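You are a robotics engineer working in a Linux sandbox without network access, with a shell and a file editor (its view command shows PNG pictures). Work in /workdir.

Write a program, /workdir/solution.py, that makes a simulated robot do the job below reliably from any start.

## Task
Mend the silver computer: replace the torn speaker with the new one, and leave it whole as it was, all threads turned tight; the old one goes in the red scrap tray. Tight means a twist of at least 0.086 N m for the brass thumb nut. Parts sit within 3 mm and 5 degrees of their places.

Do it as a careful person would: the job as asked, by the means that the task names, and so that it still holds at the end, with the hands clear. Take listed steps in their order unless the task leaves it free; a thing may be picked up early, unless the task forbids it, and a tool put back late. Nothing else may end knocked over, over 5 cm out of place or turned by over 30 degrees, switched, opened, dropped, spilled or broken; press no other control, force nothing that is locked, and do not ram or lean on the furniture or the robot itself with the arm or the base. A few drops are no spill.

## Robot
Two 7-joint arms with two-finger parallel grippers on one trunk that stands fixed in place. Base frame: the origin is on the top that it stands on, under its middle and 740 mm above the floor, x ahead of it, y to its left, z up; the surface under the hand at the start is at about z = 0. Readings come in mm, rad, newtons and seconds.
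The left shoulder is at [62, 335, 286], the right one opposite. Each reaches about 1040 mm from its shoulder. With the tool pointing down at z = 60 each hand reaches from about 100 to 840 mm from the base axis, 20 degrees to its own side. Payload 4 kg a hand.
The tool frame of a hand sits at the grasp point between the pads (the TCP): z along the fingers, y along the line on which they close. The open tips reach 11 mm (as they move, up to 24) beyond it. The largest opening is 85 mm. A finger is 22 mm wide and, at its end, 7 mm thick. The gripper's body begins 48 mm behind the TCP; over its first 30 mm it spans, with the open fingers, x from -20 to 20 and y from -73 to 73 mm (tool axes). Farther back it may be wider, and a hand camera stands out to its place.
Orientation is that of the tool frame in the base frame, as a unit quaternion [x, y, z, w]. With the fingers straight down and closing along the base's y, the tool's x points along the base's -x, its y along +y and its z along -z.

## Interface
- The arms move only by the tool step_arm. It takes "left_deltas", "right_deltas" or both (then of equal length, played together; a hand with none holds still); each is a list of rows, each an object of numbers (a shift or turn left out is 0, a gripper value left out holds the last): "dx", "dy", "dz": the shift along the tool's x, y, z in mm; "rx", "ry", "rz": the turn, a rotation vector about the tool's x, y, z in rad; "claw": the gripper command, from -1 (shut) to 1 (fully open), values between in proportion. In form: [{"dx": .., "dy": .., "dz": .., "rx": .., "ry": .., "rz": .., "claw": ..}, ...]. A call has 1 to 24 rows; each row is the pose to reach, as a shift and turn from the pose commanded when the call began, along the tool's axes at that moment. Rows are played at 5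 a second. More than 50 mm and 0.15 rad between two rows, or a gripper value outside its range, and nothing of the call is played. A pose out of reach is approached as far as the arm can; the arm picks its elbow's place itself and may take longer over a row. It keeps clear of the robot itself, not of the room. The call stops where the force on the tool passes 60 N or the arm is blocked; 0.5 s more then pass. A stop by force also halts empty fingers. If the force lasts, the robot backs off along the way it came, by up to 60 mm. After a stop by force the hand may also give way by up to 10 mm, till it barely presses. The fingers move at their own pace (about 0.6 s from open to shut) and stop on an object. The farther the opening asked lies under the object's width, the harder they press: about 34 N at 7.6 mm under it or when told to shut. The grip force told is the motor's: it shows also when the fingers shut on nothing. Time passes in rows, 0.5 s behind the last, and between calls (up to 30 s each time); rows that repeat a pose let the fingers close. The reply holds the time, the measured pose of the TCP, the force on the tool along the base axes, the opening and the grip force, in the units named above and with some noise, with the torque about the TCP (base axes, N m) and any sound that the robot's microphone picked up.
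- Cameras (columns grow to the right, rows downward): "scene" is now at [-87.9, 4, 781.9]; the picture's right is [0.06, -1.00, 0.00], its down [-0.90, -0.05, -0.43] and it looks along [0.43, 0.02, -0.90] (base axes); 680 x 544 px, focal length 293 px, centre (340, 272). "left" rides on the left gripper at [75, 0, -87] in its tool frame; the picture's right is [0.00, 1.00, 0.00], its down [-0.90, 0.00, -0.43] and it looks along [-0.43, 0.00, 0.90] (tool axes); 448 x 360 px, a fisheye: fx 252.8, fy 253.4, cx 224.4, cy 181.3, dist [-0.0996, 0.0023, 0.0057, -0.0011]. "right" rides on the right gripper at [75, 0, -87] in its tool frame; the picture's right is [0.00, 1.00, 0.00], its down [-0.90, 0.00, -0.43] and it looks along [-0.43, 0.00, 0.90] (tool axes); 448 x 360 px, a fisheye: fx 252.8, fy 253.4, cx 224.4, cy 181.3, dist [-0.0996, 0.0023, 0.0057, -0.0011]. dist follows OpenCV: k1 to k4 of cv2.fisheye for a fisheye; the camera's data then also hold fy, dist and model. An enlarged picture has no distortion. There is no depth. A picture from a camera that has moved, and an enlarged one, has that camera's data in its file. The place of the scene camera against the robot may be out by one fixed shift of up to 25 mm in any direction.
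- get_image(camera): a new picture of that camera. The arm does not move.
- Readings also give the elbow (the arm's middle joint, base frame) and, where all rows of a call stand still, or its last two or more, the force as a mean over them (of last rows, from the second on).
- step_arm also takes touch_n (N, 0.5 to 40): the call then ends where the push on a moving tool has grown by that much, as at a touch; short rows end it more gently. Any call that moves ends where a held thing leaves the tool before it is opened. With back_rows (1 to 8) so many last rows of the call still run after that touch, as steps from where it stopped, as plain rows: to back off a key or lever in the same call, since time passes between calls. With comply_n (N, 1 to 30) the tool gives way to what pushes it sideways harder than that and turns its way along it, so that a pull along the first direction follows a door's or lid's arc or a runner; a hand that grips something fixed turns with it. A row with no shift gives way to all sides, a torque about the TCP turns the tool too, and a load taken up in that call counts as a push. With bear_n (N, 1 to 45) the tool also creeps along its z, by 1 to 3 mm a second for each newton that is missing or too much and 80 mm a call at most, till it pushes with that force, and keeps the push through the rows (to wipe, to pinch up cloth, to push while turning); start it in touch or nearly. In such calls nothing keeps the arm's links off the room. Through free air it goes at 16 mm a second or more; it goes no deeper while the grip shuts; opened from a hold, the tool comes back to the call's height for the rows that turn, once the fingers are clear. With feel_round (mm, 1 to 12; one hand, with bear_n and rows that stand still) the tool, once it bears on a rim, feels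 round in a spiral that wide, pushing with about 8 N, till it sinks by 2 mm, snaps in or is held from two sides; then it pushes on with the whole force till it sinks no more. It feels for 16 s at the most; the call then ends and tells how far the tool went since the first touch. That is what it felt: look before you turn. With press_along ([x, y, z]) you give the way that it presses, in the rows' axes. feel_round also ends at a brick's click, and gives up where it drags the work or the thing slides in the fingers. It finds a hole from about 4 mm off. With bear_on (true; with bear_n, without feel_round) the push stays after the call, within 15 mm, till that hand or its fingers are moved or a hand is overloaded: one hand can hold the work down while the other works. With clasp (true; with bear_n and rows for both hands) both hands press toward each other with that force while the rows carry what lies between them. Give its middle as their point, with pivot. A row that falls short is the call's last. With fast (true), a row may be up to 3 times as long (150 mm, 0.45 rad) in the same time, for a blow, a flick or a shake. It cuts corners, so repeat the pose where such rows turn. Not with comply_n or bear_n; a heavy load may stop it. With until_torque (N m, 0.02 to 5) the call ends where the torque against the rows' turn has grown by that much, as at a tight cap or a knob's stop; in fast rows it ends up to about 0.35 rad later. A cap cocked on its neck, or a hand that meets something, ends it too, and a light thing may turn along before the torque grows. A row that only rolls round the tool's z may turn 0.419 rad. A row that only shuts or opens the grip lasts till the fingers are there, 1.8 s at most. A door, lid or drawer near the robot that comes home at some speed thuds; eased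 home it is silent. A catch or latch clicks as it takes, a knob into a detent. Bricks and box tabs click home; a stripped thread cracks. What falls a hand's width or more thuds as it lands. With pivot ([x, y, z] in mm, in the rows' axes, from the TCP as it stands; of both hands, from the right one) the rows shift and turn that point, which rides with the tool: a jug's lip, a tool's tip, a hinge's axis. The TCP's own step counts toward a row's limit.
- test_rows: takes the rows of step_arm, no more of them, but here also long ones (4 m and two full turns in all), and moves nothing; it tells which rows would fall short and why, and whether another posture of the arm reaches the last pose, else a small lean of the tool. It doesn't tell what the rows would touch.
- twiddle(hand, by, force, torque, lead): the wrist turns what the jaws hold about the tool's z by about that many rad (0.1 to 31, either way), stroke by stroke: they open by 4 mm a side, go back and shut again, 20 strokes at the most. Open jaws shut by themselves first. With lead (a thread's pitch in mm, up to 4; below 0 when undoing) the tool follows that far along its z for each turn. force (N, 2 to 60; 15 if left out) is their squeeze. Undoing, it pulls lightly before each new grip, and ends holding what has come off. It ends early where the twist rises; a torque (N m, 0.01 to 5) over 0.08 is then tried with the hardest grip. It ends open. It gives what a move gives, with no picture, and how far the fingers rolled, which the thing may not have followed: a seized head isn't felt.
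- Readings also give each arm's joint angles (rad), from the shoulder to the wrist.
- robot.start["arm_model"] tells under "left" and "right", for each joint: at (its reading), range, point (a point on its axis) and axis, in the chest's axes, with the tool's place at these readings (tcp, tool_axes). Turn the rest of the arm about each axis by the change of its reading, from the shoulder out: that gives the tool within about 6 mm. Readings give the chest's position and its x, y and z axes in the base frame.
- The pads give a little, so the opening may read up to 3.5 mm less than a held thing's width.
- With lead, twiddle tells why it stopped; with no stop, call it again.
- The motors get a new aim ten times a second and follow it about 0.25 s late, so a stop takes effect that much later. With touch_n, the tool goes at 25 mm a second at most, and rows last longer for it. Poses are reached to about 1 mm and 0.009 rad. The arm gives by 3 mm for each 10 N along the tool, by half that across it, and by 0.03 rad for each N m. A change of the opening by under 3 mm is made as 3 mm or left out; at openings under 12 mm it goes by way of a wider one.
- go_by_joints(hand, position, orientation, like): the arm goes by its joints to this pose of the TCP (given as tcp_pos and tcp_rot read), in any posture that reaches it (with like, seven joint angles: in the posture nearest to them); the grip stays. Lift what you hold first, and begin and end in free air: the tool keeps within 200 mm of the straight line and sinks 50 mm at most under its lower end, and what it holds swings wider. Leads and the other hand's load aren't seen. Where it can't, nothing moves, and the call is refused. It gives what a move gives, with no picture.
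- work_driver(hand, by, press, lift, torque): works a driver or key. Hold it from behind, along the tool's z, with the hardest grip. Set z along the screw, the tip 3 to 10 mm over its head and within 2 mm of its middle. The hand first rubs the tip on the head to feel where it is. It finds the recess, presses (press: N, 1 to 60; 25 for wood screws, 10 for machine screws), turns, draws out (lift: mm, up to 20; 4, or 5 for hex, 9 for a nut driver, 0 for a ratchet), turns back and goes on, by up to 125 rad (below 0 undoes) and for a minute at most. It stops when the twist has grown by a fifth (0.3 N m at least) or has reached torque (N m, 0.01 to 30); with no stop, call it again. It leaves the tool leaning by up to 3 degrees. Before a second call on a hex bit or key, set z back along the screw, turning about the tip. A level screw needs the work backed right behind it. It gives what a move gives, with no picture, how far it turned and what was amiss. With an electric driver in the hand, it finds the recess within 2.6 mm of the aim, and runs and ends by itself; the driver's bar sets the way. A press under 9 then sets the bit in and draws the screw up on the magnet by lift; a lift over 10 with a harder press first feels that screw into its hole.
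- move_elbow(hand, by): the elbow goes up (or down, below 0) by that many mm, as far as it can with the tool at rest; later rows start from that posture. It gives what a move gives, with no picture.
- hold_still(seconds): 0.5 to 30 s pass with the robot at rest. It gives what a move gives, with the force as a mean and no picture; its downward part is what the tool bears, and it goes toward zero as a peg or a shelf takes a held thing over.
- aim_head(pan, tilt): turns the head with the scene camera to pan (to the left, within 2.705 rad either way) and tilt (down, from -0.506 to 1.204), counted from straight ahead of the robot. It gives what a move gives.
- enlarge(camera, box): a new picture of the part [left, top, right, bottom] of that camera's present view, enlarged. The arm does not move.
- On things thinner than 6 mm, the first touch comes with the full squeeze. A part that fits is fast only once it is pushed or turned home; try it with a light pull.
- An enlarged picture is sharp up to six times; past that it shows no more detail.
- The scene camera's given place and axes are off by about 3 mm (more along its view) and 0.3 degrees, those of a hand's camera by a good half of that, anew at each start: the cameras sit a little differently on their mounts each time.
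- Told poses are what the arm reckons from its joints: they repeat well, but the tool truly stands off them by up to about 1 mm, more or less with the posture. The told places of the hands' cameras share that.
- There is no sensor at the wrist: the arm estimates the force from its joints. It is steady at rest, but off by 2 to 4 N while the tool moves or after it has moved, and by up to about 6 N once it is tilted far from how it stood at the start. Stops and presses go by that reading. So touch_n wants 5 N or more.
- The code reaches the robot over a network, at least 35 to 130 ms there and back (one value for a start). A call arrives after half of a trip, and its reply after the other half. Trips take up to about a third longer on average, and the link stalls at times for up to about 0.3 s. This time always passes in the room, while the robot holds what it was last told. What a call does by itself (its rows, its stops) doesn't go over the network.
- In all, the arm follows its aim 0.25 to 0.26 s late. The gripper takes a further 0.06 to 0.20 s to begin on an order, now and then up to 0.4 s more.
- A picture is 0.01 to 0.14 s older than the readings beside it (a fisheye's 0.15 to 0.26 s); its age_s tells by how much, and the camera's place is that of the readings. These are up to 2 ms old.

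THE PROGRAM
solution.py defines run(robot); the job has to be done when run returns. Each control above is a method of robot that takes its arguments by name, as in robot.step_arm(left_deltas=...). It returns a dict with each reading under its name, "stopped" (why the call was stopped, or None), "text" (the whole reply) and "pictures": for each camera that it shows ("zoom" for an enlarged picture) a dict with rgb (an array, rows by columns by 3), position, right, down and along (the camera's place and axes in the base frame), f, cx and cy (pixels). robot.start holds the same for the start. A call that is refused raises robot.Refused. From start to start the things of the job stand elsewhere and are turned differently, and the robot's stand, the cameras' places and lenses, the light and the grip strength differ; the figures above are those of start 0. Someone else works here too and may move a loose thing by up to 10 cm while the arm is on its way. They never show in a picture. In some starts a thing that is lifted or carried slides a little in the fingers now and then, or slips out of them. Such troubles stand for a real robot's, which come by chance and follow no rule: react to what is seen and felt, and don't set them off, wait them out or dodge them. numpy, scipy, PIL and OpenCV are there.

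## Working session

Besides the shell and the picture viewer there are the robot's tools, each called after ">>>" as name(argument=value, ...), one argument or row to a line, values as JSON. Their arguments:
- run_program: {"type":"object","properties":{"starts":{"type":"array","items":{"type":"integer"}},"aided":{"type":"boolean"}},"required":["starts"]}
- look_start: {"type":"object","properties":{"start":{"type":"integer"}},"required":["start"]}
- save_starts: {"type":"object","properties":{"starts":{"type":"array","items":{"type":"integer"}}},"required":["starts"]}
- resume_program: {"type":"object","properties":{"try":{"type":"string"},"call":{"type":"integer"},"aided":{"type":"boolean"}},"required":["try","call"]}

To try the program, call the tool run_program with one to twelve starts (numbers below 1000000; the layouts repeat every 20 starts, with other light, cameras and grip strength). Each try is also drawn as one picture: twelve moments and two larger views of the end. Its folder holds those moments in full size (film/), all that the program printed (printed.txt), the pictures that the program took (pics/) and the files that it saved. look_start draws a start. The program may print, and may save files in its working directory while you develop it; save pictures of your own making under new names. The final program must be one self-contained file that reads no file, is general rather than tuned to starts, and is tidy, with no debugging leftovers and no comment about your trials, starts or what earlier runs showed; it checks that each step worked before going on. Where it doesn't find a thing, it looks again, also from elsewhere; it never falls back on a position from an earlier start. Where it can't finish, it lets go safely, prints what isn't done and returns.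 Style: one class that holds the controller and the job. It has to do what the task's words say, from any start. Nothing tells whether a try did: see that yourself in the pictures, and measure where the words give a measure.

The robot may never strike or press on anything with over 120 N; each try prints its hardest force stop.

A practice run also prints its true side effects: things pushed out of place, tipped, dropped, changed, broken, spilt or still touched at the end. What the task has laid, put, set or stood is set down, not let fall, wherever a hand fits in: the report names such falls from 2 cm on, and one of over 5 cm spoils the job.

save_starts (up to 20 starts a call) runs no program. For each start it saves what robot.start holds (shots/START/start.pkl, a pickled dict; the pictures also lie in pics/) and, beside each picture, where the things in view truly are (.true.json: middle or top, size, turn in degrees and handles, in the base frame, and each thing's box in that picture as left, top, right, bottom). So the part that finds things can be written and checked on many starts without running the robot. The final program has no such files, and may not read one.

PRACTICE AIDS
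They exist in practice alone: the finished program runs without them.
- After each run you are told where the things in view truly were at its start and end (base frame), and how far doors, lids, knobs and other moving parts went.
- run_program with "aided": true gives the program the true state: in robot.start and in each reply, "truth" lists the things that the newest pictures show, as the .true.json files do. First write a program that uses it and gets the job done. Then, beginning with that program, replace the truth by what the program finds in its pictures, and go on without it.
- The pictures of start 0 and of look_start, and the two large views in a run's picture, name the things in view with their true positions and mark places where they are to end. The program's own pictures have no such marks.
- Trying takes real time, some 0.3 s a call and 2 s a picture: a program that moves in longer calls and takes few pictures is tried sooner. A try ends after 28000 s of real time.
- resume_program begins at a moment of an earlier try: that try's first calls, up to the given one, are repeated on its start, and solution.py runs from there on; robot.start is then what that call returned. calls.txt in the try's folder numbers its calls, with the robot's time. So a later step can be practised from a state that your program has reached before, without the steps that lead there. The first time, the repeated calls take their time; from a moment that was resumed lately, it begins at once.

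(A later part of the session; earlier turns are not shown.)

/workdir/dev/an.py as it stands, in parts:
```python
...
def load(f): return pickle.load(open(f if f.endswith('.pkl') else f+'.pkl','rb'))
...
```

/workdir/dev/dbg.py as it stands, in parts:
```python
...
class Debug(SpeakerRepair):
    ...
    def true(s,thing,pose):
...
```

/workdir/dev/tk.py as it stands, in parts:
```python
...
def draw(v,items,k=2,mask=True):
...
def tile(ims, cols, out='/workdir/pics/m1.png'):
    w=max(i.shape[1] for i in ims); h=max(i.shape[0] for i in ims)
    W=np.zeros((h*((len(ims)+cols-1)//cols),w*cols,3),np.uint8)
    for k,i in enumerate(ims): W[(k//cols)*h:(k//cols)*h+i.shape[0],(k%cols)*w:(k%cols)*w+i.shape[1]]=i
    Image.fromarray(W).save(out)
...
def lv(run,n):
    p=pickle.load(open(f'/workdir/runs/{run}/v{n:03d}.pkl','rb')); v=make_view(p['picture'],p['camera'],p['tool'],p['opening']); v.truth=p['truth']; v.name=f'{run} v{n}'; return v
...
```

```bash
cd /workdir && cat dev/lg.sh; for r in 62 66 73; do echo "== $r"; grep -v "^ *[0-9]* *[0-9.]* *\(step_\|move_\|cpu\|in hand\)" runs/026_start$r/log.txt | grep -v "     step\|cpu\|in hand" | awk '/DROP/{b=""} {b=b"\n"$0} END{print b}' | cut -c1-190 | head -42; done
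```

```text
#!/bin/bash
# lg.sh run from to : log without the moves
awk -v a=${2:-0} -v b=${3:-9999} '$1>=a && $1<=b' /workdir/runs/$1/log.txt | grep -v "^ *[0-9]* *[0-9.]*     [sm]" | sed 's/TRUE ([^)]*)//; s/ *\([0-9]*\) *[0-9.]* /\1 /' | cut -c1-${4:-140}
== 62

 110  239.8 DROP far thumb nut (311.7,103.0,73.5 y-90.0 t0.1)
 112  241.5 !!!!! RuntimeError('the far thumb nut was dropped on purpose')
 116  245.0 v20 sight far thumb nut TOPPLED (290.3,108.9,14.9 y-83.8 t1.7) seen 1.00 match 0.90 TRUE (290.0,110.0,12.0 y-0.0 t0.0) tilt 90 ERR 0.2 -1.0 -2.6 -83.8
 116  245.0   hold right (0.0,0.0,30.5 y-180.0 t0.0) 9 misses 0 crowd 4
 119  265.0 v21 spot far thumb nut TOPPLED (290.4,108.4,14.9 y-89.0 t1.6) seen 1.00 match 0.80 TRUE (290.0,110.0,12.0 y-0.0 t0.0) tilt 90 ERR 0.4 -1.5 -2.6 -89.0
 122  269.9   lower gap 4.5 off [ 1.  -0.4]
 122  269.9 !!!!! RuntimeError('the fingers met something on the way to the far thumb nut')
 128  279.7 v23 sight far thumb nut TOPPLED (350.2,60.4,12.0 y-44.7 t3.5) seen 1.00 match 0.76 TRUE (290.0,110.0,12.0 y-0.0 t0.0) tilt 90 ERR 60.3 -49.4 -5.5 -44.7
 128  279.7   hold right (0.0,4.0,26.5 y-90.0 t0.0) 14.5 misses 0 crowd 0
 130  296.2 v24 spot far thumb nut TOPPLED NOT FOUND TRUE (290.0,110.0,12.0 y-0.0 t0.0) tilt 90 ERR 60.3 -49.4 -5.5 -44.7
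 130  296.2 !!!!! RuntimeError('the far thumb nut is not where it was')
 134  300.4 v26 sight far thumb nut TOPPLED (289.6,109.9,13.6 y93.2 t1.6) seen 1.00 match 0.85 TRUE (290.0,110.0,12.0 y-0.0 t0.0) tilt 90 ERR -0.5 -0.1 -3.9 -86.8
 134  300.4   hold right (-0.0,5.0,28.0 y90.0 t0.0) 14.5 misses 1 crowd 17
 136  317.6 v27 spot far thumb nut TOPPLED (290.3,109.3,14.3 y93.1 t1.8) seen 1.00 match 0.77 TRUE (290.0,110.0,12.0 y-0.0 t0.0) tilt 90 ERR 0.2 -0.8 -3.2 -86.9
 138  320.6   lower gap 9.8 off [-0.5  0.4]
 138  320.6 !!!!! RuntimeError('the fingers met something on the way to the far thumb nut')
 143  327.2 v29 sight far thumb nut TOPPLED (396.8,61.5,33.0 y-48.5 t0.5) seen 1.00 match 0.80 TRUE (290.0,110.0,12.0 y-0.0 t0.0) tilt 90 ERR 106.8 -48.5 15.5 -48.5
 143  327.2   hold right (0.0,4.0,26.5 y-90.0 t0.0) 14.5 misses 0 crowd 0
 145  343.6 v30 spot far thumb nut TOPPLED NOT FOUND TRUE (290.0,110.0,12.0 y-0.0 t0.0) tilt 90 ERR 106.8 -48.5 15.5 -48.5
 145  343.6 !!!!! RuntimeError('the far thumb nut is not where it was')
 149  348.0 v32 sight far thumb nut TOPPLED (290.1,109.0,12.8 y-88.2 t2.5) seen 1.00 match 0.92 TRUE (290.0,110.0,12.0 y-0.0 t0.0) tilt 90 ERR -0.1 -1.0 -4.7 -88.2
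 149  348.0   hold right (0.0,-1.0,26.5 y-90.0 t0.0) 14.5 misses 2 crowd 24
 151  365.0 v33 spot far thumb nut TOPPLED (290.5,101.3,9.3 y-80.3 t2.1) seen 1.00 match 0.61 TRUE (290.0,110.0,12.0 y-0.0 t0.0) tilt 90 ERR 0.3 -8.7 -8.2 -80.3
 154  369.7   lower gap 14.1 off [0.8 0.5]
 154  369.7 !!!!! RuntimeError('the fingers met something on the way to the far thumb nut')
 159  376.4 v35 sight far thumb nut TOPPLED (289.7,108.7,12.2 y-85.4 t3.0) seen 1.00 match 0.91 TRUE (290.0,109.0,12.0 y1.0 t0.0) tilt 90 ERR -0.5 -0.1 -5.3 -86.4
 159  376.4   hold right (0.0,0.0,30.5 y-180.0 t0.0) 9 misses 3 crowd 5
 162  397.6 v36 spot far thumb nut TOPPLED (290.7,109.5,12.7 y-87.8 t2.9) seen 1.00 match 0.82 TRUE (290.0,109.0,12.0 y1.0 t0.0) tilt 90 ERR 0.5 0.7 -4.8 -88.8
 165  402.2   lower gap 7.1 off [0.5 0.7]
 165  402.2 !!!!! RuntimeError('the fingers met something on the way to the far thumb nut')
 171  412.0 v38 sight far thumb nut (291.9,109.5,16.6 y-0.0 t1.8) seen 1.00 match 0.69 TRUE (290.0,109.0,12.0 y1.0 t0.0) tilt 90 ERR 1.9 0.6 -0.9 0.0
 171  412.0   hold right (0.0,0.0,27.5 y-90.0 t0.0) 14.5 misses 0 crowd 2
 173  426.4 v39 spot far thumb nut (292.0,110.0,16.1 y-0.0 t2.5) seen 1.00 match 0.59 TRUE (290.0,109.0,12.0 y1.0 t0.0) tilt 90 ERR 2.0 1.2 -1.4 0.0
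 175  430.0   lower gap 6.2 off [0.5 0.3]
 175  430.0 !!!!! RuntimeError('the fingers met something on the way to the far thumb nut')
 180  435.1 v41 sight far thumb nut TOPPLED (331.5,187.9,15.3 y93.9 t1.2) seen 1.00 match 0.84 TRUE (290.0,109.0,12.0 y1.0 t0.0) tilt 90 ERR 41.4 79.0 -2.2 -87.1
 180  435.1   hold right (0.0,0.0,30.5 y-180.0 t0.0) 9 misses 0 crowd 0
 182  450.3 v42 spot far thumb nut TOPPLED (330.3,187.9,13.7 y91.1 t1.6) seen 1.00 match 0.75 TRUE (290.0,109.0,12.0 y1.0 t0.0) tilt 90 ERR 40.2 78.8 -3.8 -89.9
 185  454.9   lower gap 5.9 off [ 0.3 -0. ]
 185  454.9 !!!!! RuntimeError('the fingers met something on the way to the far thumb nut')
 190  460.2 v44 sight far thumb nut TOPPLED (289.7,109.0,12.4 y-83.4 t1.6) seen 1.00 match 0.86 TRUE (290.0,109.0,12.0 y1.0 t0.0) tilt 90 ERR -0.4 -0.1 -5.1 -84.4
== 66

 139  300.0 DROP link (301.0,156.6,73.0 y-90.1 t0.1)
 141  305.7 !!!!! RuntimeError('the link was dropped on purpose')
 145  309.5 v27 sight link TOPPLED (231.3,144.7,10.1 y-2.3 t4.7) seen 1.00 match 0.81 TRUE (290.0,153.0,15.0 y-174.0 t0.0) tilt 34 ERR -58.4 -8.4 -12.9 -8.3
 145  309.5   hold right (-0.0,9.0,30.5 y-90.0 t0.0) 31.6 misses 0 crowd 12
 147  335.7 v28 spot link TOPPLED (224.6,131.8,9.8 y1.1 t4.0) seen 1.00 match 0.65 TRUE (290.0,153.0,15.0 y-174.0 t0.0) tilt 34 ERR -65.2 -21.3 -13.3 -4.9
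 149  339.1   lower gap 17.9 off [0.7 0.2]
 149  339.1 !!!!! RuntimeError('the fingers met something on the way to the link')
 154  344.1 v30 sight link (288.7,150.7,16.2 y8.8 t10.4) seen 1.00 match 0.72 TRUE (290.0,154.0,15.0 y-177.0 t0.0) tilt 34 ERR -0.8 -2.8 -6.9 5.8
 154  344.1   hold right (0.0,0.0,26.5 y-90.0 t0.0) 31.6 misses 0 crowd 5
 156  370.1 v31 spot link (289.0,148.8,17.1 y21.6 t11.2) seen 1.00 match 0.66 TRUE (290.0,154.0,15.0 y-177.0 t0.0) tilt 34 ERR -0.5 -4.6 -6.0 18.6
 159  372.0     enlar camera=right box=[188, 157, 278, 229] (292.1,152.5,73.9 y-69.3 t11.2) F [0.2, -0.9, -0.2] o 37.1 sw-50 ey45 J89,62,59,73,-49,83,81 4.82 times; it has an f, cx and cy of
 159  372.0   label [0.4, 0.36] brass 0.0
 159  372.0 !!!!! RuntimeError('what was taken for the link has neither its label nor its contacts')
 163  376.3 v34 sight link TOPPLED (236.3,143.1,8.1 y1.3 t0.0) seen 1.00 match 0.80 TRUE (290.0,154.0,15.0 y-177.0 t0.0) tilt 34 ERR -53.7 -10.9 -14.9 -1.7
 163  376.3   hold right (-5.0,-0.0,32.5 y-180.0 t0.0) 8.2 misses 1 crowd 40
 165  406.6 v35 spot link TOPPLED NOT FOUND TRUE (290.0,154.0,15.0 y-177.0 t0.0) tilt 34 ERR -53.7 -10.9 -14.9 -1.7
 165  406.6 !!!!! RuntimeError('the link is not where it was')
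 169  412.2 v37 sight link UPENDED (249.5,282.9,35.5 y-90.7 t1.2) seen 1.00 match 0.88 TRUE (290.0,154.0,15.0 y-177.0 t0.0) tilt 34 ERR -40.6 128.9 12.5 86.3
 169  412.2   hold right (0.0,4.0,31.5 y-90.0 t0.0) 15.8 misses 0 crowd 0
 171  440.3 v38 spot link UPENDED NOT FOUND TRUE (290.0,154.0,15.0 y-177.0 t0.0) tilt 34 ERR -40.6 128.9 12.5 86.3
 171  440.3 !!!!! RuntimeError('the link is not where it was')
 175  446.1 v40 sight link UPENDED (228.4,143.4,-5.2 y-2.7 t2.1) seen 1.00 match 0.75 TRUE (290.0,154.0,15.0 y-177.0 t0.0) tilt 34 ERR -61.5 -10.5 -28.2 -5.7
 175  446.1   hold right (-0.0,9.0,31.5 y-90.0 t0.0) 15.8 misses 0 crowd 23
 177  470.8 v41 spot link UPENDED NOT FOUND TRUE (290.0,154.0,15.0 y-177.0 t0.0) tilt 34 ERR -61.5 -10.5 -28.2 -5.7
 177  470.8 !!!!! RuntimeError('the link is not where it was')
 181  474.9 v43 sight link (294.2,173.8,21.1 y-90.5 t11.6) seen 1.00 match 0.68 TRUE (290.0,154.0,15.0 y-177.0 t0.0) tilt 34 ERR 4.3 20.6 -1.9 86.5
 181  474.9   hold right (14.0,0.0,27.0 y0.0 t0.0) 15.8 misses 0 crowd 0
 183  502.1 v44 spot link NOT FOUND TRUE (290.0,154.0,15.0 y-177.0 t0.0) tilt 34 ERR 4.3 20.6 -1.9 86.5
 183  502.1 !!!!! RuntimeError('the link is not where it was')
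 187  506.2 v46 sight link TOPPLED (288.4,128.2,13.7 y0.0 t0.7) seen 1.00 match 0.68 TRUE (290.0,154.0,15.0 y-177.0 t0.0) tilt 34 ERR -1.6 -25.9 -9.3 -3.0
 187  506.2   hold right (-5.0,-0.0,32.5 y-180.0 t0.0) 8.2 misses 0 crowd 18
 189  529.9 v47 spot link TOPPLED NOT FOUND TRUE (290.0,154.0,15.0 y-177.0 t0.0) tilt 34 ERR -1.6 -25.9 -9.3 -3.0
 189  529.9 !!!!! RuntimeError('the link is not where it was')
 193  535.8 v49 sight link (288.6,151.1,17.4 y9.0 t10.7) seen 1.00 match 0.72 TRUE (290.0,154.0,15.0 y-177.0 t0.0) tilt 34 ERR -0.9 -2.3 -5.7 6.0
 193  535.8   hold right (0.0,0.0,25.5 y-90.0 t0.0) 31.6 misses 1 crowd 6
 195  559.1 v50 spot link (288.9,148.8,18.1 y20.9 t11.4) seen 1.00 match 0.67 TRUE (290.0,154.0,15.0 y-177.0 t0.0) tilt 34 ERR -0.5 -4.6 -5.0 17.9
 198  561.0     enlar camera=right box=[188, 159, 278, 231] (292.4,152.7,72.7 y-70.2 t11.5) F [-0.3, -0.7, 0.2] o 42.7 sw-17 ey-10 J73,53,22,72,-21,70,62 4.82 times; it has an f, cx and cy o
 198  561.0   label [0.41, 0.37] brass 0.0
 198  561.0 !!!!! RuntimeError('what was taken for the link has neither its label nor its contacts')
 202  565.4 v53 sight link UPENDED (294.2,176.1,-6.2 y0.2 t5.3) seen 1.00 match 0.70 TRUE (290.0,154.0,15.0 y-177.0 t0.0) tilt 34 ERR 4.2 22.5 -29.2 -2.8
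 202  565.4   hold right (5.0,0.0,34.5 y-180.0 t0.0) 8.2 misses 0 crowd 18
== 73

 127  266.1 DROP link (371.9,29.5,73.0 y-90.1 t0.1)
 129  270.9 !!!!! RuntimeError('the link was dropped on purpose')
 133  274.7 v24 sight link TOPPLED (366.5,-5.7,8.0 y-32.9 t0.0) seen 1.00 match 0.86 TRUE (367.0,-6.0,8.0 y146.0 t0.0) tilt 90 ERR -0.5 0.3 -4.0 1.1
 133  274.7   hold right (5.0,0.0,32.5 y-180.0 t0.0) 8.2 misses 0 crowd 8
 135  298.3 v25 spot link TOPPLED (367.2,-6.3,7.9 y-32.8 t0.0) seen 1.00 match 0.98 TRUE (367.0,-6.0,8.0 y146.0 t0.0) tilt 90 ERR 0.2 -0.3 -4.1 1.2
 137  302.0   lower gap 8.9 off [0.7 0.4]
 137  302.0 !!!!! RuntimeError('the fingers met something on the way to the link')
 142  310.1 v27 sight link (377.0,24.2,17.7 y90.4 t11.2) seen 1.00 match 0.88 TRUE (367.0,-6.0,8.0 y86.0 t0.0) tilt 90 ERR 9.2 30.3 5.7 4.4
 142  310.1   hold right (0.0,0.0,27.0 y-180.0 t0.0) 15.8 misses 0 crowd 0
 144  332.1 v28 spot link NOT FOUND TRUE (367.0,-6.0,8.0 y86.0 t0.0) tilt 90 ERR 9.2 30.3 5.7 4.4
 144  332.1 !!!!! RuntimeError('the link is not where it was')
 148  336.3 v30 sight link (375.2,24.0,15.7 y-89.8 t3.6) seen 1.00 match 0.84 TRUE (367.0,-6.0,8.0 y86.0 t0.0) tilt 90 ERR 8.4 29.9 3.7 4.2
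 148  336.3   hold right (4.0,-0.0,27.0 y-180.0 t0.0) 15.8 misses 1 crowd 0
 151  365.4 v31 spot link (375.0,24.5,14.1 y-89.4 t3.7) seen 1.00 match 0.78 TRUE (367.0,-6.0,8.0 y86.0 t0.0) tilt 90 ERR 8.3 30.4 2.1 4.6
 153  365.4     enlar camera=right box=[172, 161, 262, 233] (376.1,19.5,73.5 y90.4 t3.5) F [2.3, 2.1, -1.6] o 21.6 sw-82 ey77 J88,75,92,100,-75,93,-78 4.82 times; it has an f, cx and cy of i
 153  365.4   label [-0.07, 0.12] brass 0.0
 153  365.4 !!!!! RuntimeError('what was taken for the link has neither its label nor its contacts')
 158  374.6 v34 sight link (375.0,23.5,14.8 y90.6 t4.1) seen 1.00 match 0.83 TRUE (367.0,-6.0,8.0 y86.0 t0.0) tilt 90 ERR 8.2 29.4 2.8 4.6
 158  374.6   hold right (0.0,0.0,26.5 y90.0 t0.0) 31.6 misses 2 crowd 12
 160  400.9 v35 spot link (370.6,26.2,10.8 y88.9 t2.5) seen 1.00 match 0.75 TRUE (367.0,-6.0,8.0 y86.0 t0.0) tilt 90 ERR 3.7 32.1 -1.2 2.9
 163  402.5     enlar camera=right box=[179, 152, 269, 224] (371.8,26.2,73.2 y178.8 t2.4) F [0.9, 1.3, -1.5] o 37.2 sw-69 ey59 J89,67,83,101,-69,81,7 4.85 times; it has an f, cx and cy of it
 163  402.5   label [0.14, 0.08] brass 0.0
 163  402.5 !!!!! RuntimeError('what was taken for the link has neither its label nor its contacts')
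 167  408.4 v38 sight link TOPPLED (366.7,-5.7,8.1 y-32.9 t0.0) seen 1.00 match 0.88 TRUE (367.0,-6.0,8.0 y86.0 t0.0) tilt 90 ERR -0.3 0.3 -3.9 61.1
 167  408.4   hold right (-0.0,9.0,30.5 y-90.0 t0.0) 31.6 misses 1 crowd 9
 169  433.0 v39 spot link TOPPLED (366.8,-5.7,7.9 y-33.4 t0.0) seen 1.00 match 0.95 TRUE (367.0,-6.0,8.0 y86.0 t0.0) tilt 90 ERR -0.2 0.3 -4.1 60.6
 171  436.4   lower gap 10.2 off [-0.1  0.3]
 171  436.4 !!!!! RuntimeError('the fingers met something on the way to the link')
 176  442.1 v41 sight link TOPPLED (366.6,-5.7,8.1 y-32.8 t0.0) seen 1.00 match 0.88 TRUE (367.0,-6.0,8.0 y86.0 t0.0) tilt 90 ERR -0.4 0.3 -3.9 61.2
 176  442.1   hold right (5.0,0.0,32.5 y-180.0 t0.0) 8.2 misses 2 crowd 8
 178  468.3 v42 spot link TOPPLED (367.1,-6.3,7.9 y-32.2 t0.0) seen 1.00 match 0.96 TRUE (367.0,-6.0,8.0 y86.0 t0.0) tilt 90 ERR 0.1 -0.3 -4.1 61.8
 180  471.7   lower gap 8.9 off [0.1 0. ]
 180  471.7 !!!!! RuntimeError('the fingers met something on the way to the link')
 185  479.8 v44 sight link (377.1,24.0,16.1 y-89.5 t11.0) seen 1.00 match 0.89 TRUE (367.0,-6.0,8.0 y86.0 t0.0) tilt 90 ERR 9.4 30.0 4.0 4.5
 185  479.8   hold right (0.0,0.0,25.5 y-90.0 t0.0) 31.6 misses 3 crowd 12
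 187  504.7 v45 spot link (377.1,24.4,18.2 y-90.2 t9.6) seen 1.00 match 0.81 TRUE (367.0,-6.0,8.0 y86.0 t0.0) tilt 90 ERR 9.4 30.4 6.1 3.8
 189  504.7     enlar camera=right box=[175, 166, 265, 238] (371.7,23.5,72.9 y-179.4 t11.3) F [1.1, 1.3, -1.5] o 41.6 sw-71 ey57 J100,67,86,110,-72,68,8 4.80 times; it has an f, cx and cy of
 189  504.7   label [-0.06, 0.14] brass 0.0
 189  504.7 !!!!! RuntimeError('what was taken for the link has neither its label nor its contacts')
 193  511.2 v48 sight link TOPPLED (366.7,-5.8,8.0 y-33.0 t0.0) seen 1.00 match 0.86 TRUE (367.0,-6.0,8.0 y86.0 t0.0) tilt 90 ERR -0.3 0.2 -4.0 61.0
 193  511.2   hold right (-0.0,9.0,30.5 y-90.0 t0.0) 31.6 misses 3 crowd 9
```

```bash
cd /workdir && cat > dev/t13.py <<'E'
exec(open('/workdir/dev/tk.py').read())
ims=[]
for run,n in (('026_start62',21),('026_start66',31),('026_start73',25),('026_start62',36),('026_start66',30),('026_start73',31)):
    v=lv(run,n); ims.append(draw(v,[],2,False)[100:620,130:770])
tile(ims,3)
E
rm -f pics/m1.png; python3 dev/t13.py
```

```text
(no output)
```

View /workdir/pics/m1.png

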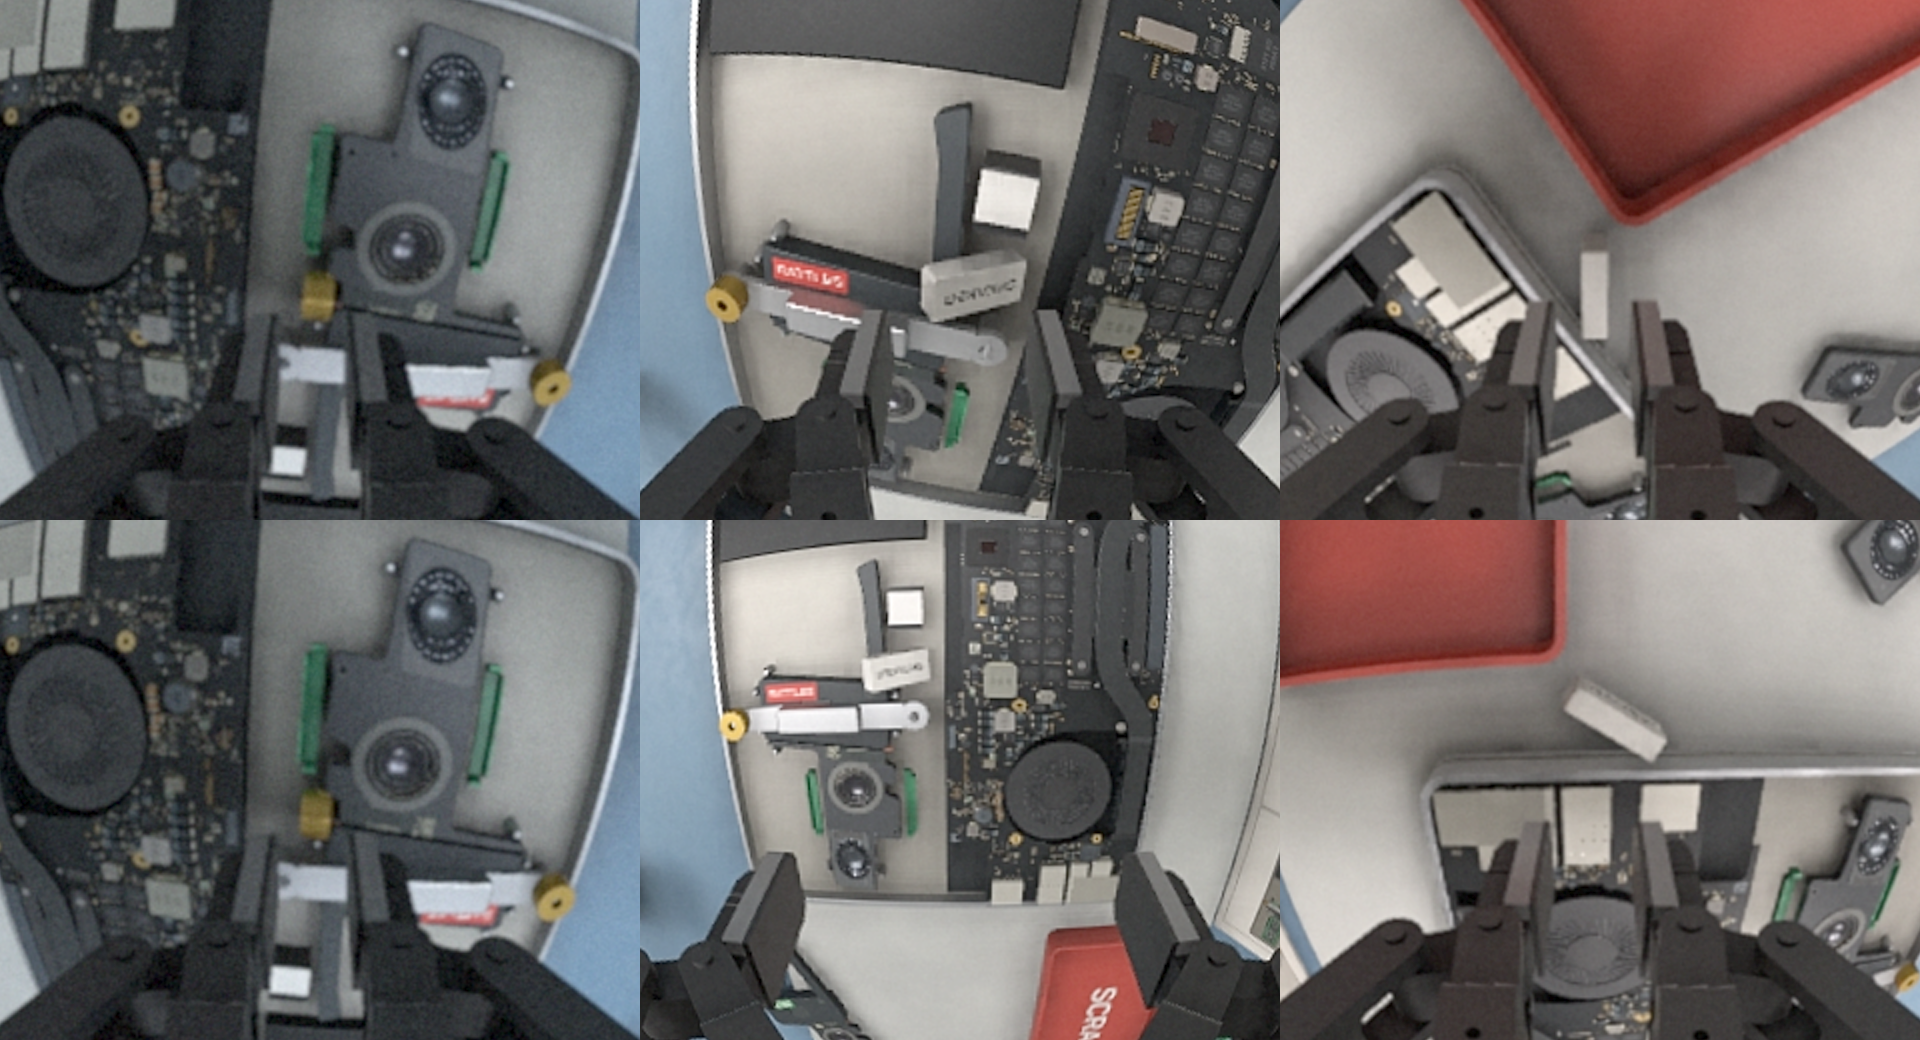

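```bash
cd /workdir && python3 - <<'E'
import pickle,glob
last=None
for f in sorted(glob.glob('runs/026_start73/v*.pkl')):
    p=pickle.load(open(f,'rb')); t=[t for t in p['truth'] if 'leaflet' in t['name']]
    if t:
        c=(t[0]['centre'],t[0]['yaw'],t[0]['size'])
        if c!=last: print(f[-8:],c,p['tool'][:3,3].round())
        else: print(f[-8:],'same',p['tool'][:3,3].round())
        last=c
E
grep -n "stopped\|blocked" runs/026_start73/log.txt | head; awk '$1>=1 && $1<=200' runs/026_start73/log.txt | grep step_ | grep -v touch | awk '{print}' | cut -c1-150 | awk 'match($0,/\(([0-9.]+),(-?[0-9.]+),([0-9.]+)/,a){ if (a[1]>430) print}' | head -30
```

```text
v000.pkl ([624.0, 77.0, 133.0], -91.0, [420.0, 193.0, 265.0]) [192. 145. 170.]
v001.pkl same [261.  76. 170.]
v002.pkl same [269. 130.  84.]
v003.pkl same [232. 128.  85.]
v004.pkl same [251. 110.  85.]
v005.pkl same [ 296. -104.  171.]
v006.pkl same [ 366. -175.  170.]
v007.pkl same [286. 182.  72.]
v008.pkl same [286. 182.  72.]
v009.pkl same [ 555. -302.   74.]
v010.pkl same [ 556. -300.   74.]
v011.pkl same [266.  83.  73.]
v012.pkl same [ 586. -216.   73.]
v013.pkl ([631.0, 77.0, 133.0], -89.0, [420.0, 193.0, 265.0]) [ 586. -215.   74.]
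v014.pkl same [298. 130.  72.]
v015.pkl same [ 501. -302.   74.]
v016.pkl same [ 465. -276.  170.]
v017.pkl same [ 536. -346.  169.]
v018.pkl same [ 500. -303.   73.]
v019.pkl same [ 500. -303.   74.]
v020.pkl same [ 500. -302.   73.]
v021.pkl same [ 556. -302.   73.]
v022.pkl same [ 556. -302.   73.]
v023.pkl same [323.  70. 170.]
v024.pkl same [393.  -0. 170.]
v025.pkl same [370.  -8.  73.]
v026.pkl same [324.  71. 170.]
v027.pkl same [393.   0. 170.]
v028.pkl same [372.  24.  73.]
v029.pkl same [323.  71. 170.]
v030.pkl same [393.   0. 170.]
v031.pkl same [376.  20.  74.]
v032.pkl same [376.  20.  74.]
v033.pkl same [323.  70. 170.]
v034.pkl same [392.   0. 170.]
v035.pkl same [376.  22.  73.]
v036.pkl same [372.  26.  73.]
v037.pkl same [323.  71. 170.]
v038.pkl same [393.   1. 170.]
v039.pkl same [372.   1.  73.]
v040.pkl same [323.  70. 170.]
v041.pkl same [393.   1. 171.]
v042.pkl same [371.  -8.  72.]
v043.pkl same [323.  70. 170.]
v044.pkl same [394.   0. 170.]
v045.pkl same [372.  24.  73.]
v046.pkl same [372.  24.  73.]
v047.pkl same [323.  71. 170.]
v048.pkl same [393.  -0. 170.]
v049.pkl same [372.   2.  73.]
v050.pkl same [323.  71. 170.]
v051.pkl same [392.   0. 170.]
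v052.pkl same [377.  13.  73.]
v053.pkl same [376.  21.  73.]
v054.pkl same [323.  71. 170.]
v055.pkl same [393.  -0. 170.]
v056.pkl same [371.  -8.  73.]
v057.pkl same [323.  70. 170.]
v058.pkl same [393.   0. 170.]
v059.pkl same [377.  33.  73.]
v060.pkl same [377.  33.  73.]
42:  36   70.0     step_ right_d=12 touch_n=6 (555.9,-300.0,25.7 y-89.9 t4.7) F [0.9, 0.5, -1.6] o 32.0 sw-37 ey-139 J35,54,49,97,-45,51,121 stopped in row 12 (right hand): TOUCH now lies on the row's line, as far along as the tool got
60:  50   96.4     step_ right_d=13 touch_n=6 (585.6,-216.2,25.9 y-90.2 t0.5) F [1.7, 1.9, 0.2] o 57.2 sw-38 ey-113 J39,57,48,88,-48,57,113 stopped in row 10 (right hand): TOUCH now lies on the row's line, as far along as the tool got
112:  98  212.6     step_ right_d=8 touch_n=8 (500.8,-302.3,47.4 y-90.0 t0.7) F [0.6, 1.6, 0.3] o 0.0 sw-49 ey-98 J43,56,65,108,-59,60,139 stopped in row 7 (right hand): the held thing left the tool; the commanded pose is now the measured one
133: 115  249.9     step_ right_d=13 touch_n=6 (500.4,-302.3,26.4 y-90.0 t0.8) F [-0.9, 0.9, -0.4] o 14.0 sw-48 ey-99 J42,57,63,109,-62,56,140 stopped in row 12 (right hand): TOUCH now lies on the row's line, as far along as the tool got
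162: 137  302.0     step_ right_d=9 touch_n=6 (372.1,-8.6,49.3 y147.2 t0.2) F [0.7, 1.0, -0.2] o 19.5 sw-74 ey71 J90,71,86,107,-73,81,-18 stopped in row 6 (right hand): TOUCH now lies on the row's line, as far along as the tool got
205: 171  436.4     step_ right_d=9 touch_n=6 (371.6,2.2,48.6 y-123.5 t0.1) F [1.1, 1.6, -0.3] o 41.6 sw-59 ey43 J88,62,73,105,-65,68,65 stopped in row 4 (right hand): TOUCH now lies on the row's line, as far along as the tool got
217: 180  471.7     step_ right_d=10 touch_n=6 (371.4,-8.9,49.4 y147.7 t0.2) F [1.8, 1.1, -0.1] o 18.7 sw-74 ey71 J90,72,86,107,-73,81,-17 stopped in row 4 (right hand): TOUCH now lies on the row's line, as far along as the tool got
239: 197  541.0     step_ right_d=11 touch_n=6 (371.3,1.7,48.4 y-123.3 t0.4) F [0.6, 1.1, 0.0] o 42.4 sw-58 ey41 J87,61,72,105,-65,68,65 stopped in row 5 (right hand): TOUCH now lies on the row's line, as far along as the tool got
264: 217  610.8     step_ right_d=10 touch_n=6 (371.6,-9.3,49.2 y147.4 t0.2) F [1.7, 1.0, 0.5] o 18.7 sw-74 ey71 J90,72,86,107,-73,81,-17 stopped in row 4 (right hand): TOUCH now lies on the row's line, as far along as the tool got
   1    1.2     step_ left_de=3 (482.5,250.6,330.8 y-0.0 t0.2) F [0.0, -0.1, 0.0] o 85.3 sw-22 ey396 J-22,23,-48,81,17,83,153 
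  32   63.0     step_ right_d=21 (554.9,-302.5,74.1 y-90.3 t0.1) F [2.0, 2.5, -0.9] o 32.0 sw-36 ey-163 J33,49,50,96,-44,57,123 
  34   64.6     step_ right_d=3 (556.0,-300.0,74.0 y-89.9 t4.7) F [1.4, 1.7, -1.1] o 32.0 sw-38 ey-141 J37,50,53,95,-41,56,119 
  37   71.0     step_ right_d=1 (555.9,-300.0,25.6 y-89.9 t4.7) F [1.2, 0.8, -2.4] o 41.6 sw-37 ey-139 J35,54,49,97,-45,51,121 
  47   91.5     step_ right_d=17 (586.4,-215.7,72.7 y-90.2 t0.2) F [1.6, 2.2, 0.5] o 57.2 sw-39 ey-120 J39,53,50,86,-44,62,111 
  51   97.5     step_ right_d=1 (585.5,-215.5,26.2 y-90.2 t0.3) F [1.4, 1.3, -2.4] o 69.2 sw-39 ey-112 J39,57,48,88,-48,57,113 
  96  210.8     step_ right_d=18 (501.1,-302.0,73.7 y-90.0 t0.2) F [0.7, 1.8, -1.4] o 14.0 sw-50 ey-100 J44,53,68,107,-57,62,138 
  99  213.9     step_ right_d=1 (500.9,-302.6,47.4 y-90.0 t0.6) F [0.6, 1.3, 0.1] o 23.9 sw-49 ey-98 J43,56,65,108,-59,60,139 
 101  217.5     step_ right_d=6 (465.0,-275.5,170.1 y-90.0 t0.4) F [1.6, 2.8, 0.7] o 85.3 sw-48 ey-96 J56,43,79,107,-45,70,128 
 103  219.6     step_ right_d=6 (535.5,-345.6,168.9 y-89.8 t0.1) F [3.6, 2.9, -0.5] o 85.3 sw-50 ey-144 J38,47,73,94,-47,75,133 
 105  233.4     step_ right_d=6 (500.2,-303.1,73.2 y-90.0 t0.4) F [1.2, 1.7, -1.2] o 24.4 sw-49 ey-105 J43,53,67,108,-57,62,138 
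 109  239.3     step_ right_d=1 (500.2,-304.1,26.4 y-90.0 t0.2) F [2.7, 1.8, -1.3] o 14.0 sw-48 ey-102 J41,57,63,109,-62,57,141 
 112  244.6     step_ right_d=3 (500.0,-302.7,73.5 y-90.0 t0.2) F [2.6, 2.4, -2.9] o 14.0 sw-48 ey-104 J44,52,67,108,-56,61,137 
 116  250.9     step_ right_d=1 (500.5,-302.3,26.4 y-90.0 t0.8) F [-0.7, 1.1, -0.8] o 23.9 sw-48 ey-99 J42,57,63,109,-62,56,140 
 119  255.2     step_ right_d=4 (556.0,-301.7,72.7 y-89.4 t0.3) F [1.8, 2.1, -1.9] o 42.1 sw-50 ey-114 J39,56,65,96,-55,66,132 
 125  262.0     step_ right_d=1 (556.4,-302.4,25.7 y-89.9 t0.2) F [3.1, 2.6, 0.4] o 32.0 sw-50 ey-112 J37,61,61,97,-60,62,134 
```

View /workdir/runs/026_start73/film.png

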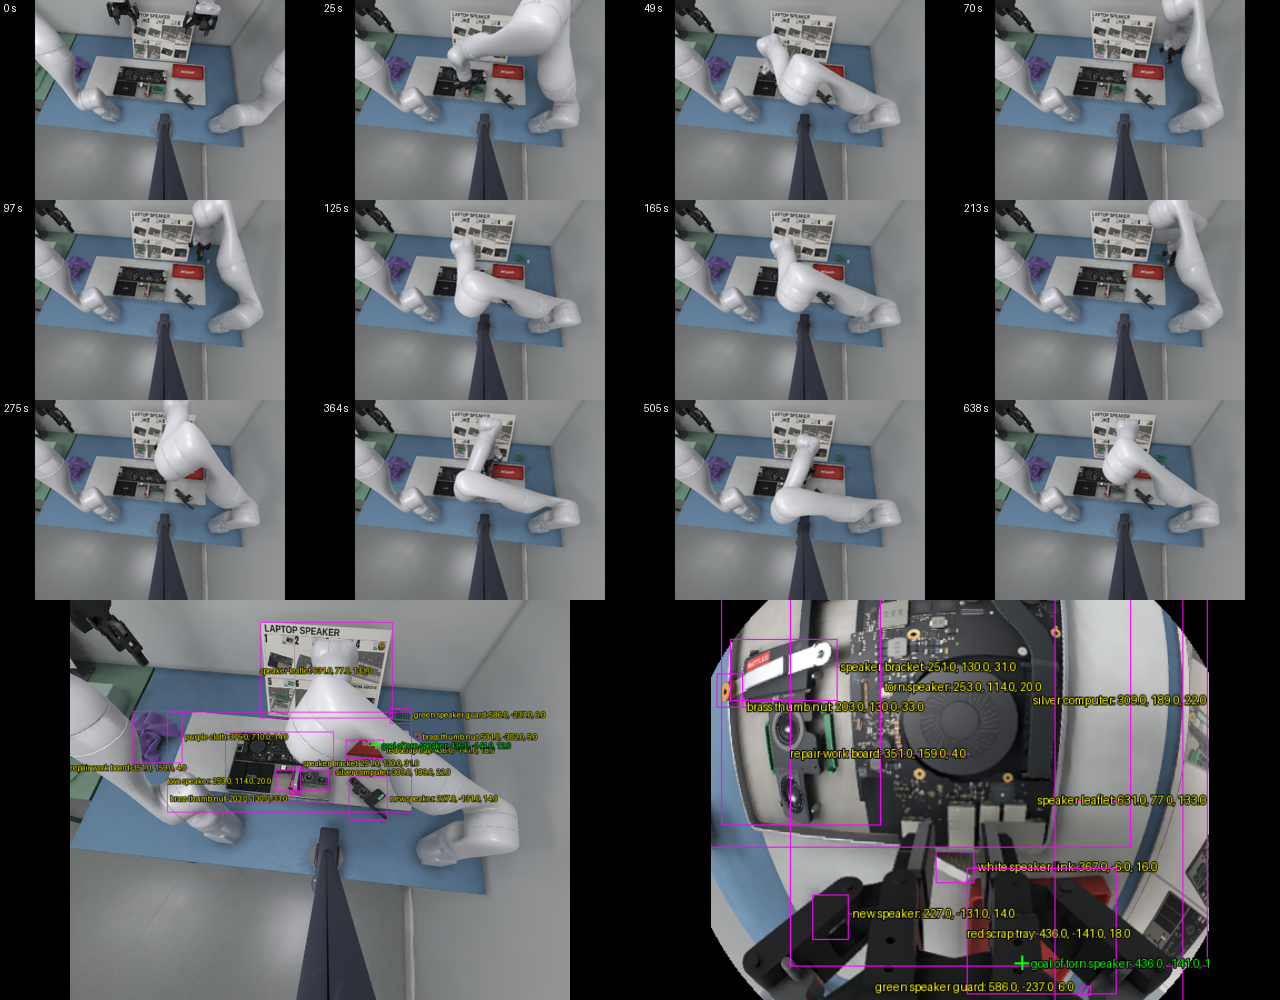

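```bash
cd /workdir && ls shots/13 shots/13/pics | head -20; python3 - <<'E'
import json,glob,numpy as np
for s in range(20):
    T={}
    for f in glob.glob(f'shots/{s}/**/*.true.json',recursive=True):
        d=json.load(open(f)); d=d if isinstance(d,list) else d.get('things',d)
        for t in d:
            if 'centre' in t: T[t['name']]=t
    b=np.array(T['speaker bracket']['centre'][:2]) if 'speaker bracket' in T else np.array(T['silver computer']['centre'][:2])-[58,59]
    o=[]
    for n,t in T.items():
        if n in('speaker leaflet',) : 
            c=np.array(t['centre'][:2])-b; o.append(f"leaflet rel {c} x0 {c[0]-t['size'][1]/2:.0f} y0 {c[1]-t['size'][0]/2:.0f} yaw {t['yaw']}")
        elif not any(k in n for k in('speaker','nut','tray','computer','board')): o.append(f"{n} {np.array(t['centre'][:2])-b}")
    print(s,b,'; '.join(o))
E
```

```text
shots/13:
pics
start.pkl

shots/13/pics:
000_left.json
000_left.png
000_left.true.json
000_right.json
000_right.png
000_right.true.json
000_scene.json
000_scene.png
000_scene.true.json
0 [251. 130.] leaflet rel [379.  77.] x0 282 y0 -133 yaw -89.0
1 [201. 130.] leaflet rel [366.  40.] x0 270 y0 -170 yaw -90.0
2 [251. 130.] leaflet rel [374.  67.] x0 278 y0 -143 yaw -89.0
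3 [251. 180.] leaflet rel [378.  51.] x0 282 y0 -159 yaw -90.0
4 [201. 180.] leaflet rel [374.  65.] x0 278 y0 -145 yaw -88.0; purple cloth [124. 580.]
5 [251.  80.] leaflet rel [372.  26.] x0 276 y0 -184 yaw -90.0
6 [251. 130.] leaflet rel [366.  40.] x0 270 y0 -170 yaw -90.0
7 [201. 130.] leaflet rel [366.  40.] x0 270 y0 -170 yaw -90.0
8 [251. 130.] leaflet rel [366.  40.] x0 270 y0 -170 yaw -90.0
9 [251. 130.] leaflet rel [371.  37.] x0 274 y0 -173 yaw -90.0
10 [251. 130.] leaflet rel [376.  60.] x0 280 y0 -150 yaw -89.0
11 [201. 180.] leaflet rel [369.  44.] x0 272 y0 -166 yaw -90.0
12 [201. 130.] leaflet rel [366.  40.] x0 270 y0 -170 yaw -90.0
13 [251. 130.] leaflet rel [373. -53.] x0 276 y0 -263 yaw -91.0
14 [251. 130.] leaflet rel [369.  50.] x0 272 y0 -160 yaw -91.0
15 [201.  80.] leaflet rel [377.  43.] x0 280 y0 -167 yaw -91.0
16 [251. 130.] leaflet rel [376.  28.] x0 280 y0 -182 yaw -89.0
17 [251. 180.] leaflet rel [366.  40.] x0 270 y0 -170 yaw -90.0
18 [201.  80.] leaflet rel [373.  37.] x0 276 y0 -173 yaw -90.0
19 [201.  80.] leaflet rel [375. 108.] x0 278 y0 -102 yaw -90.0
```

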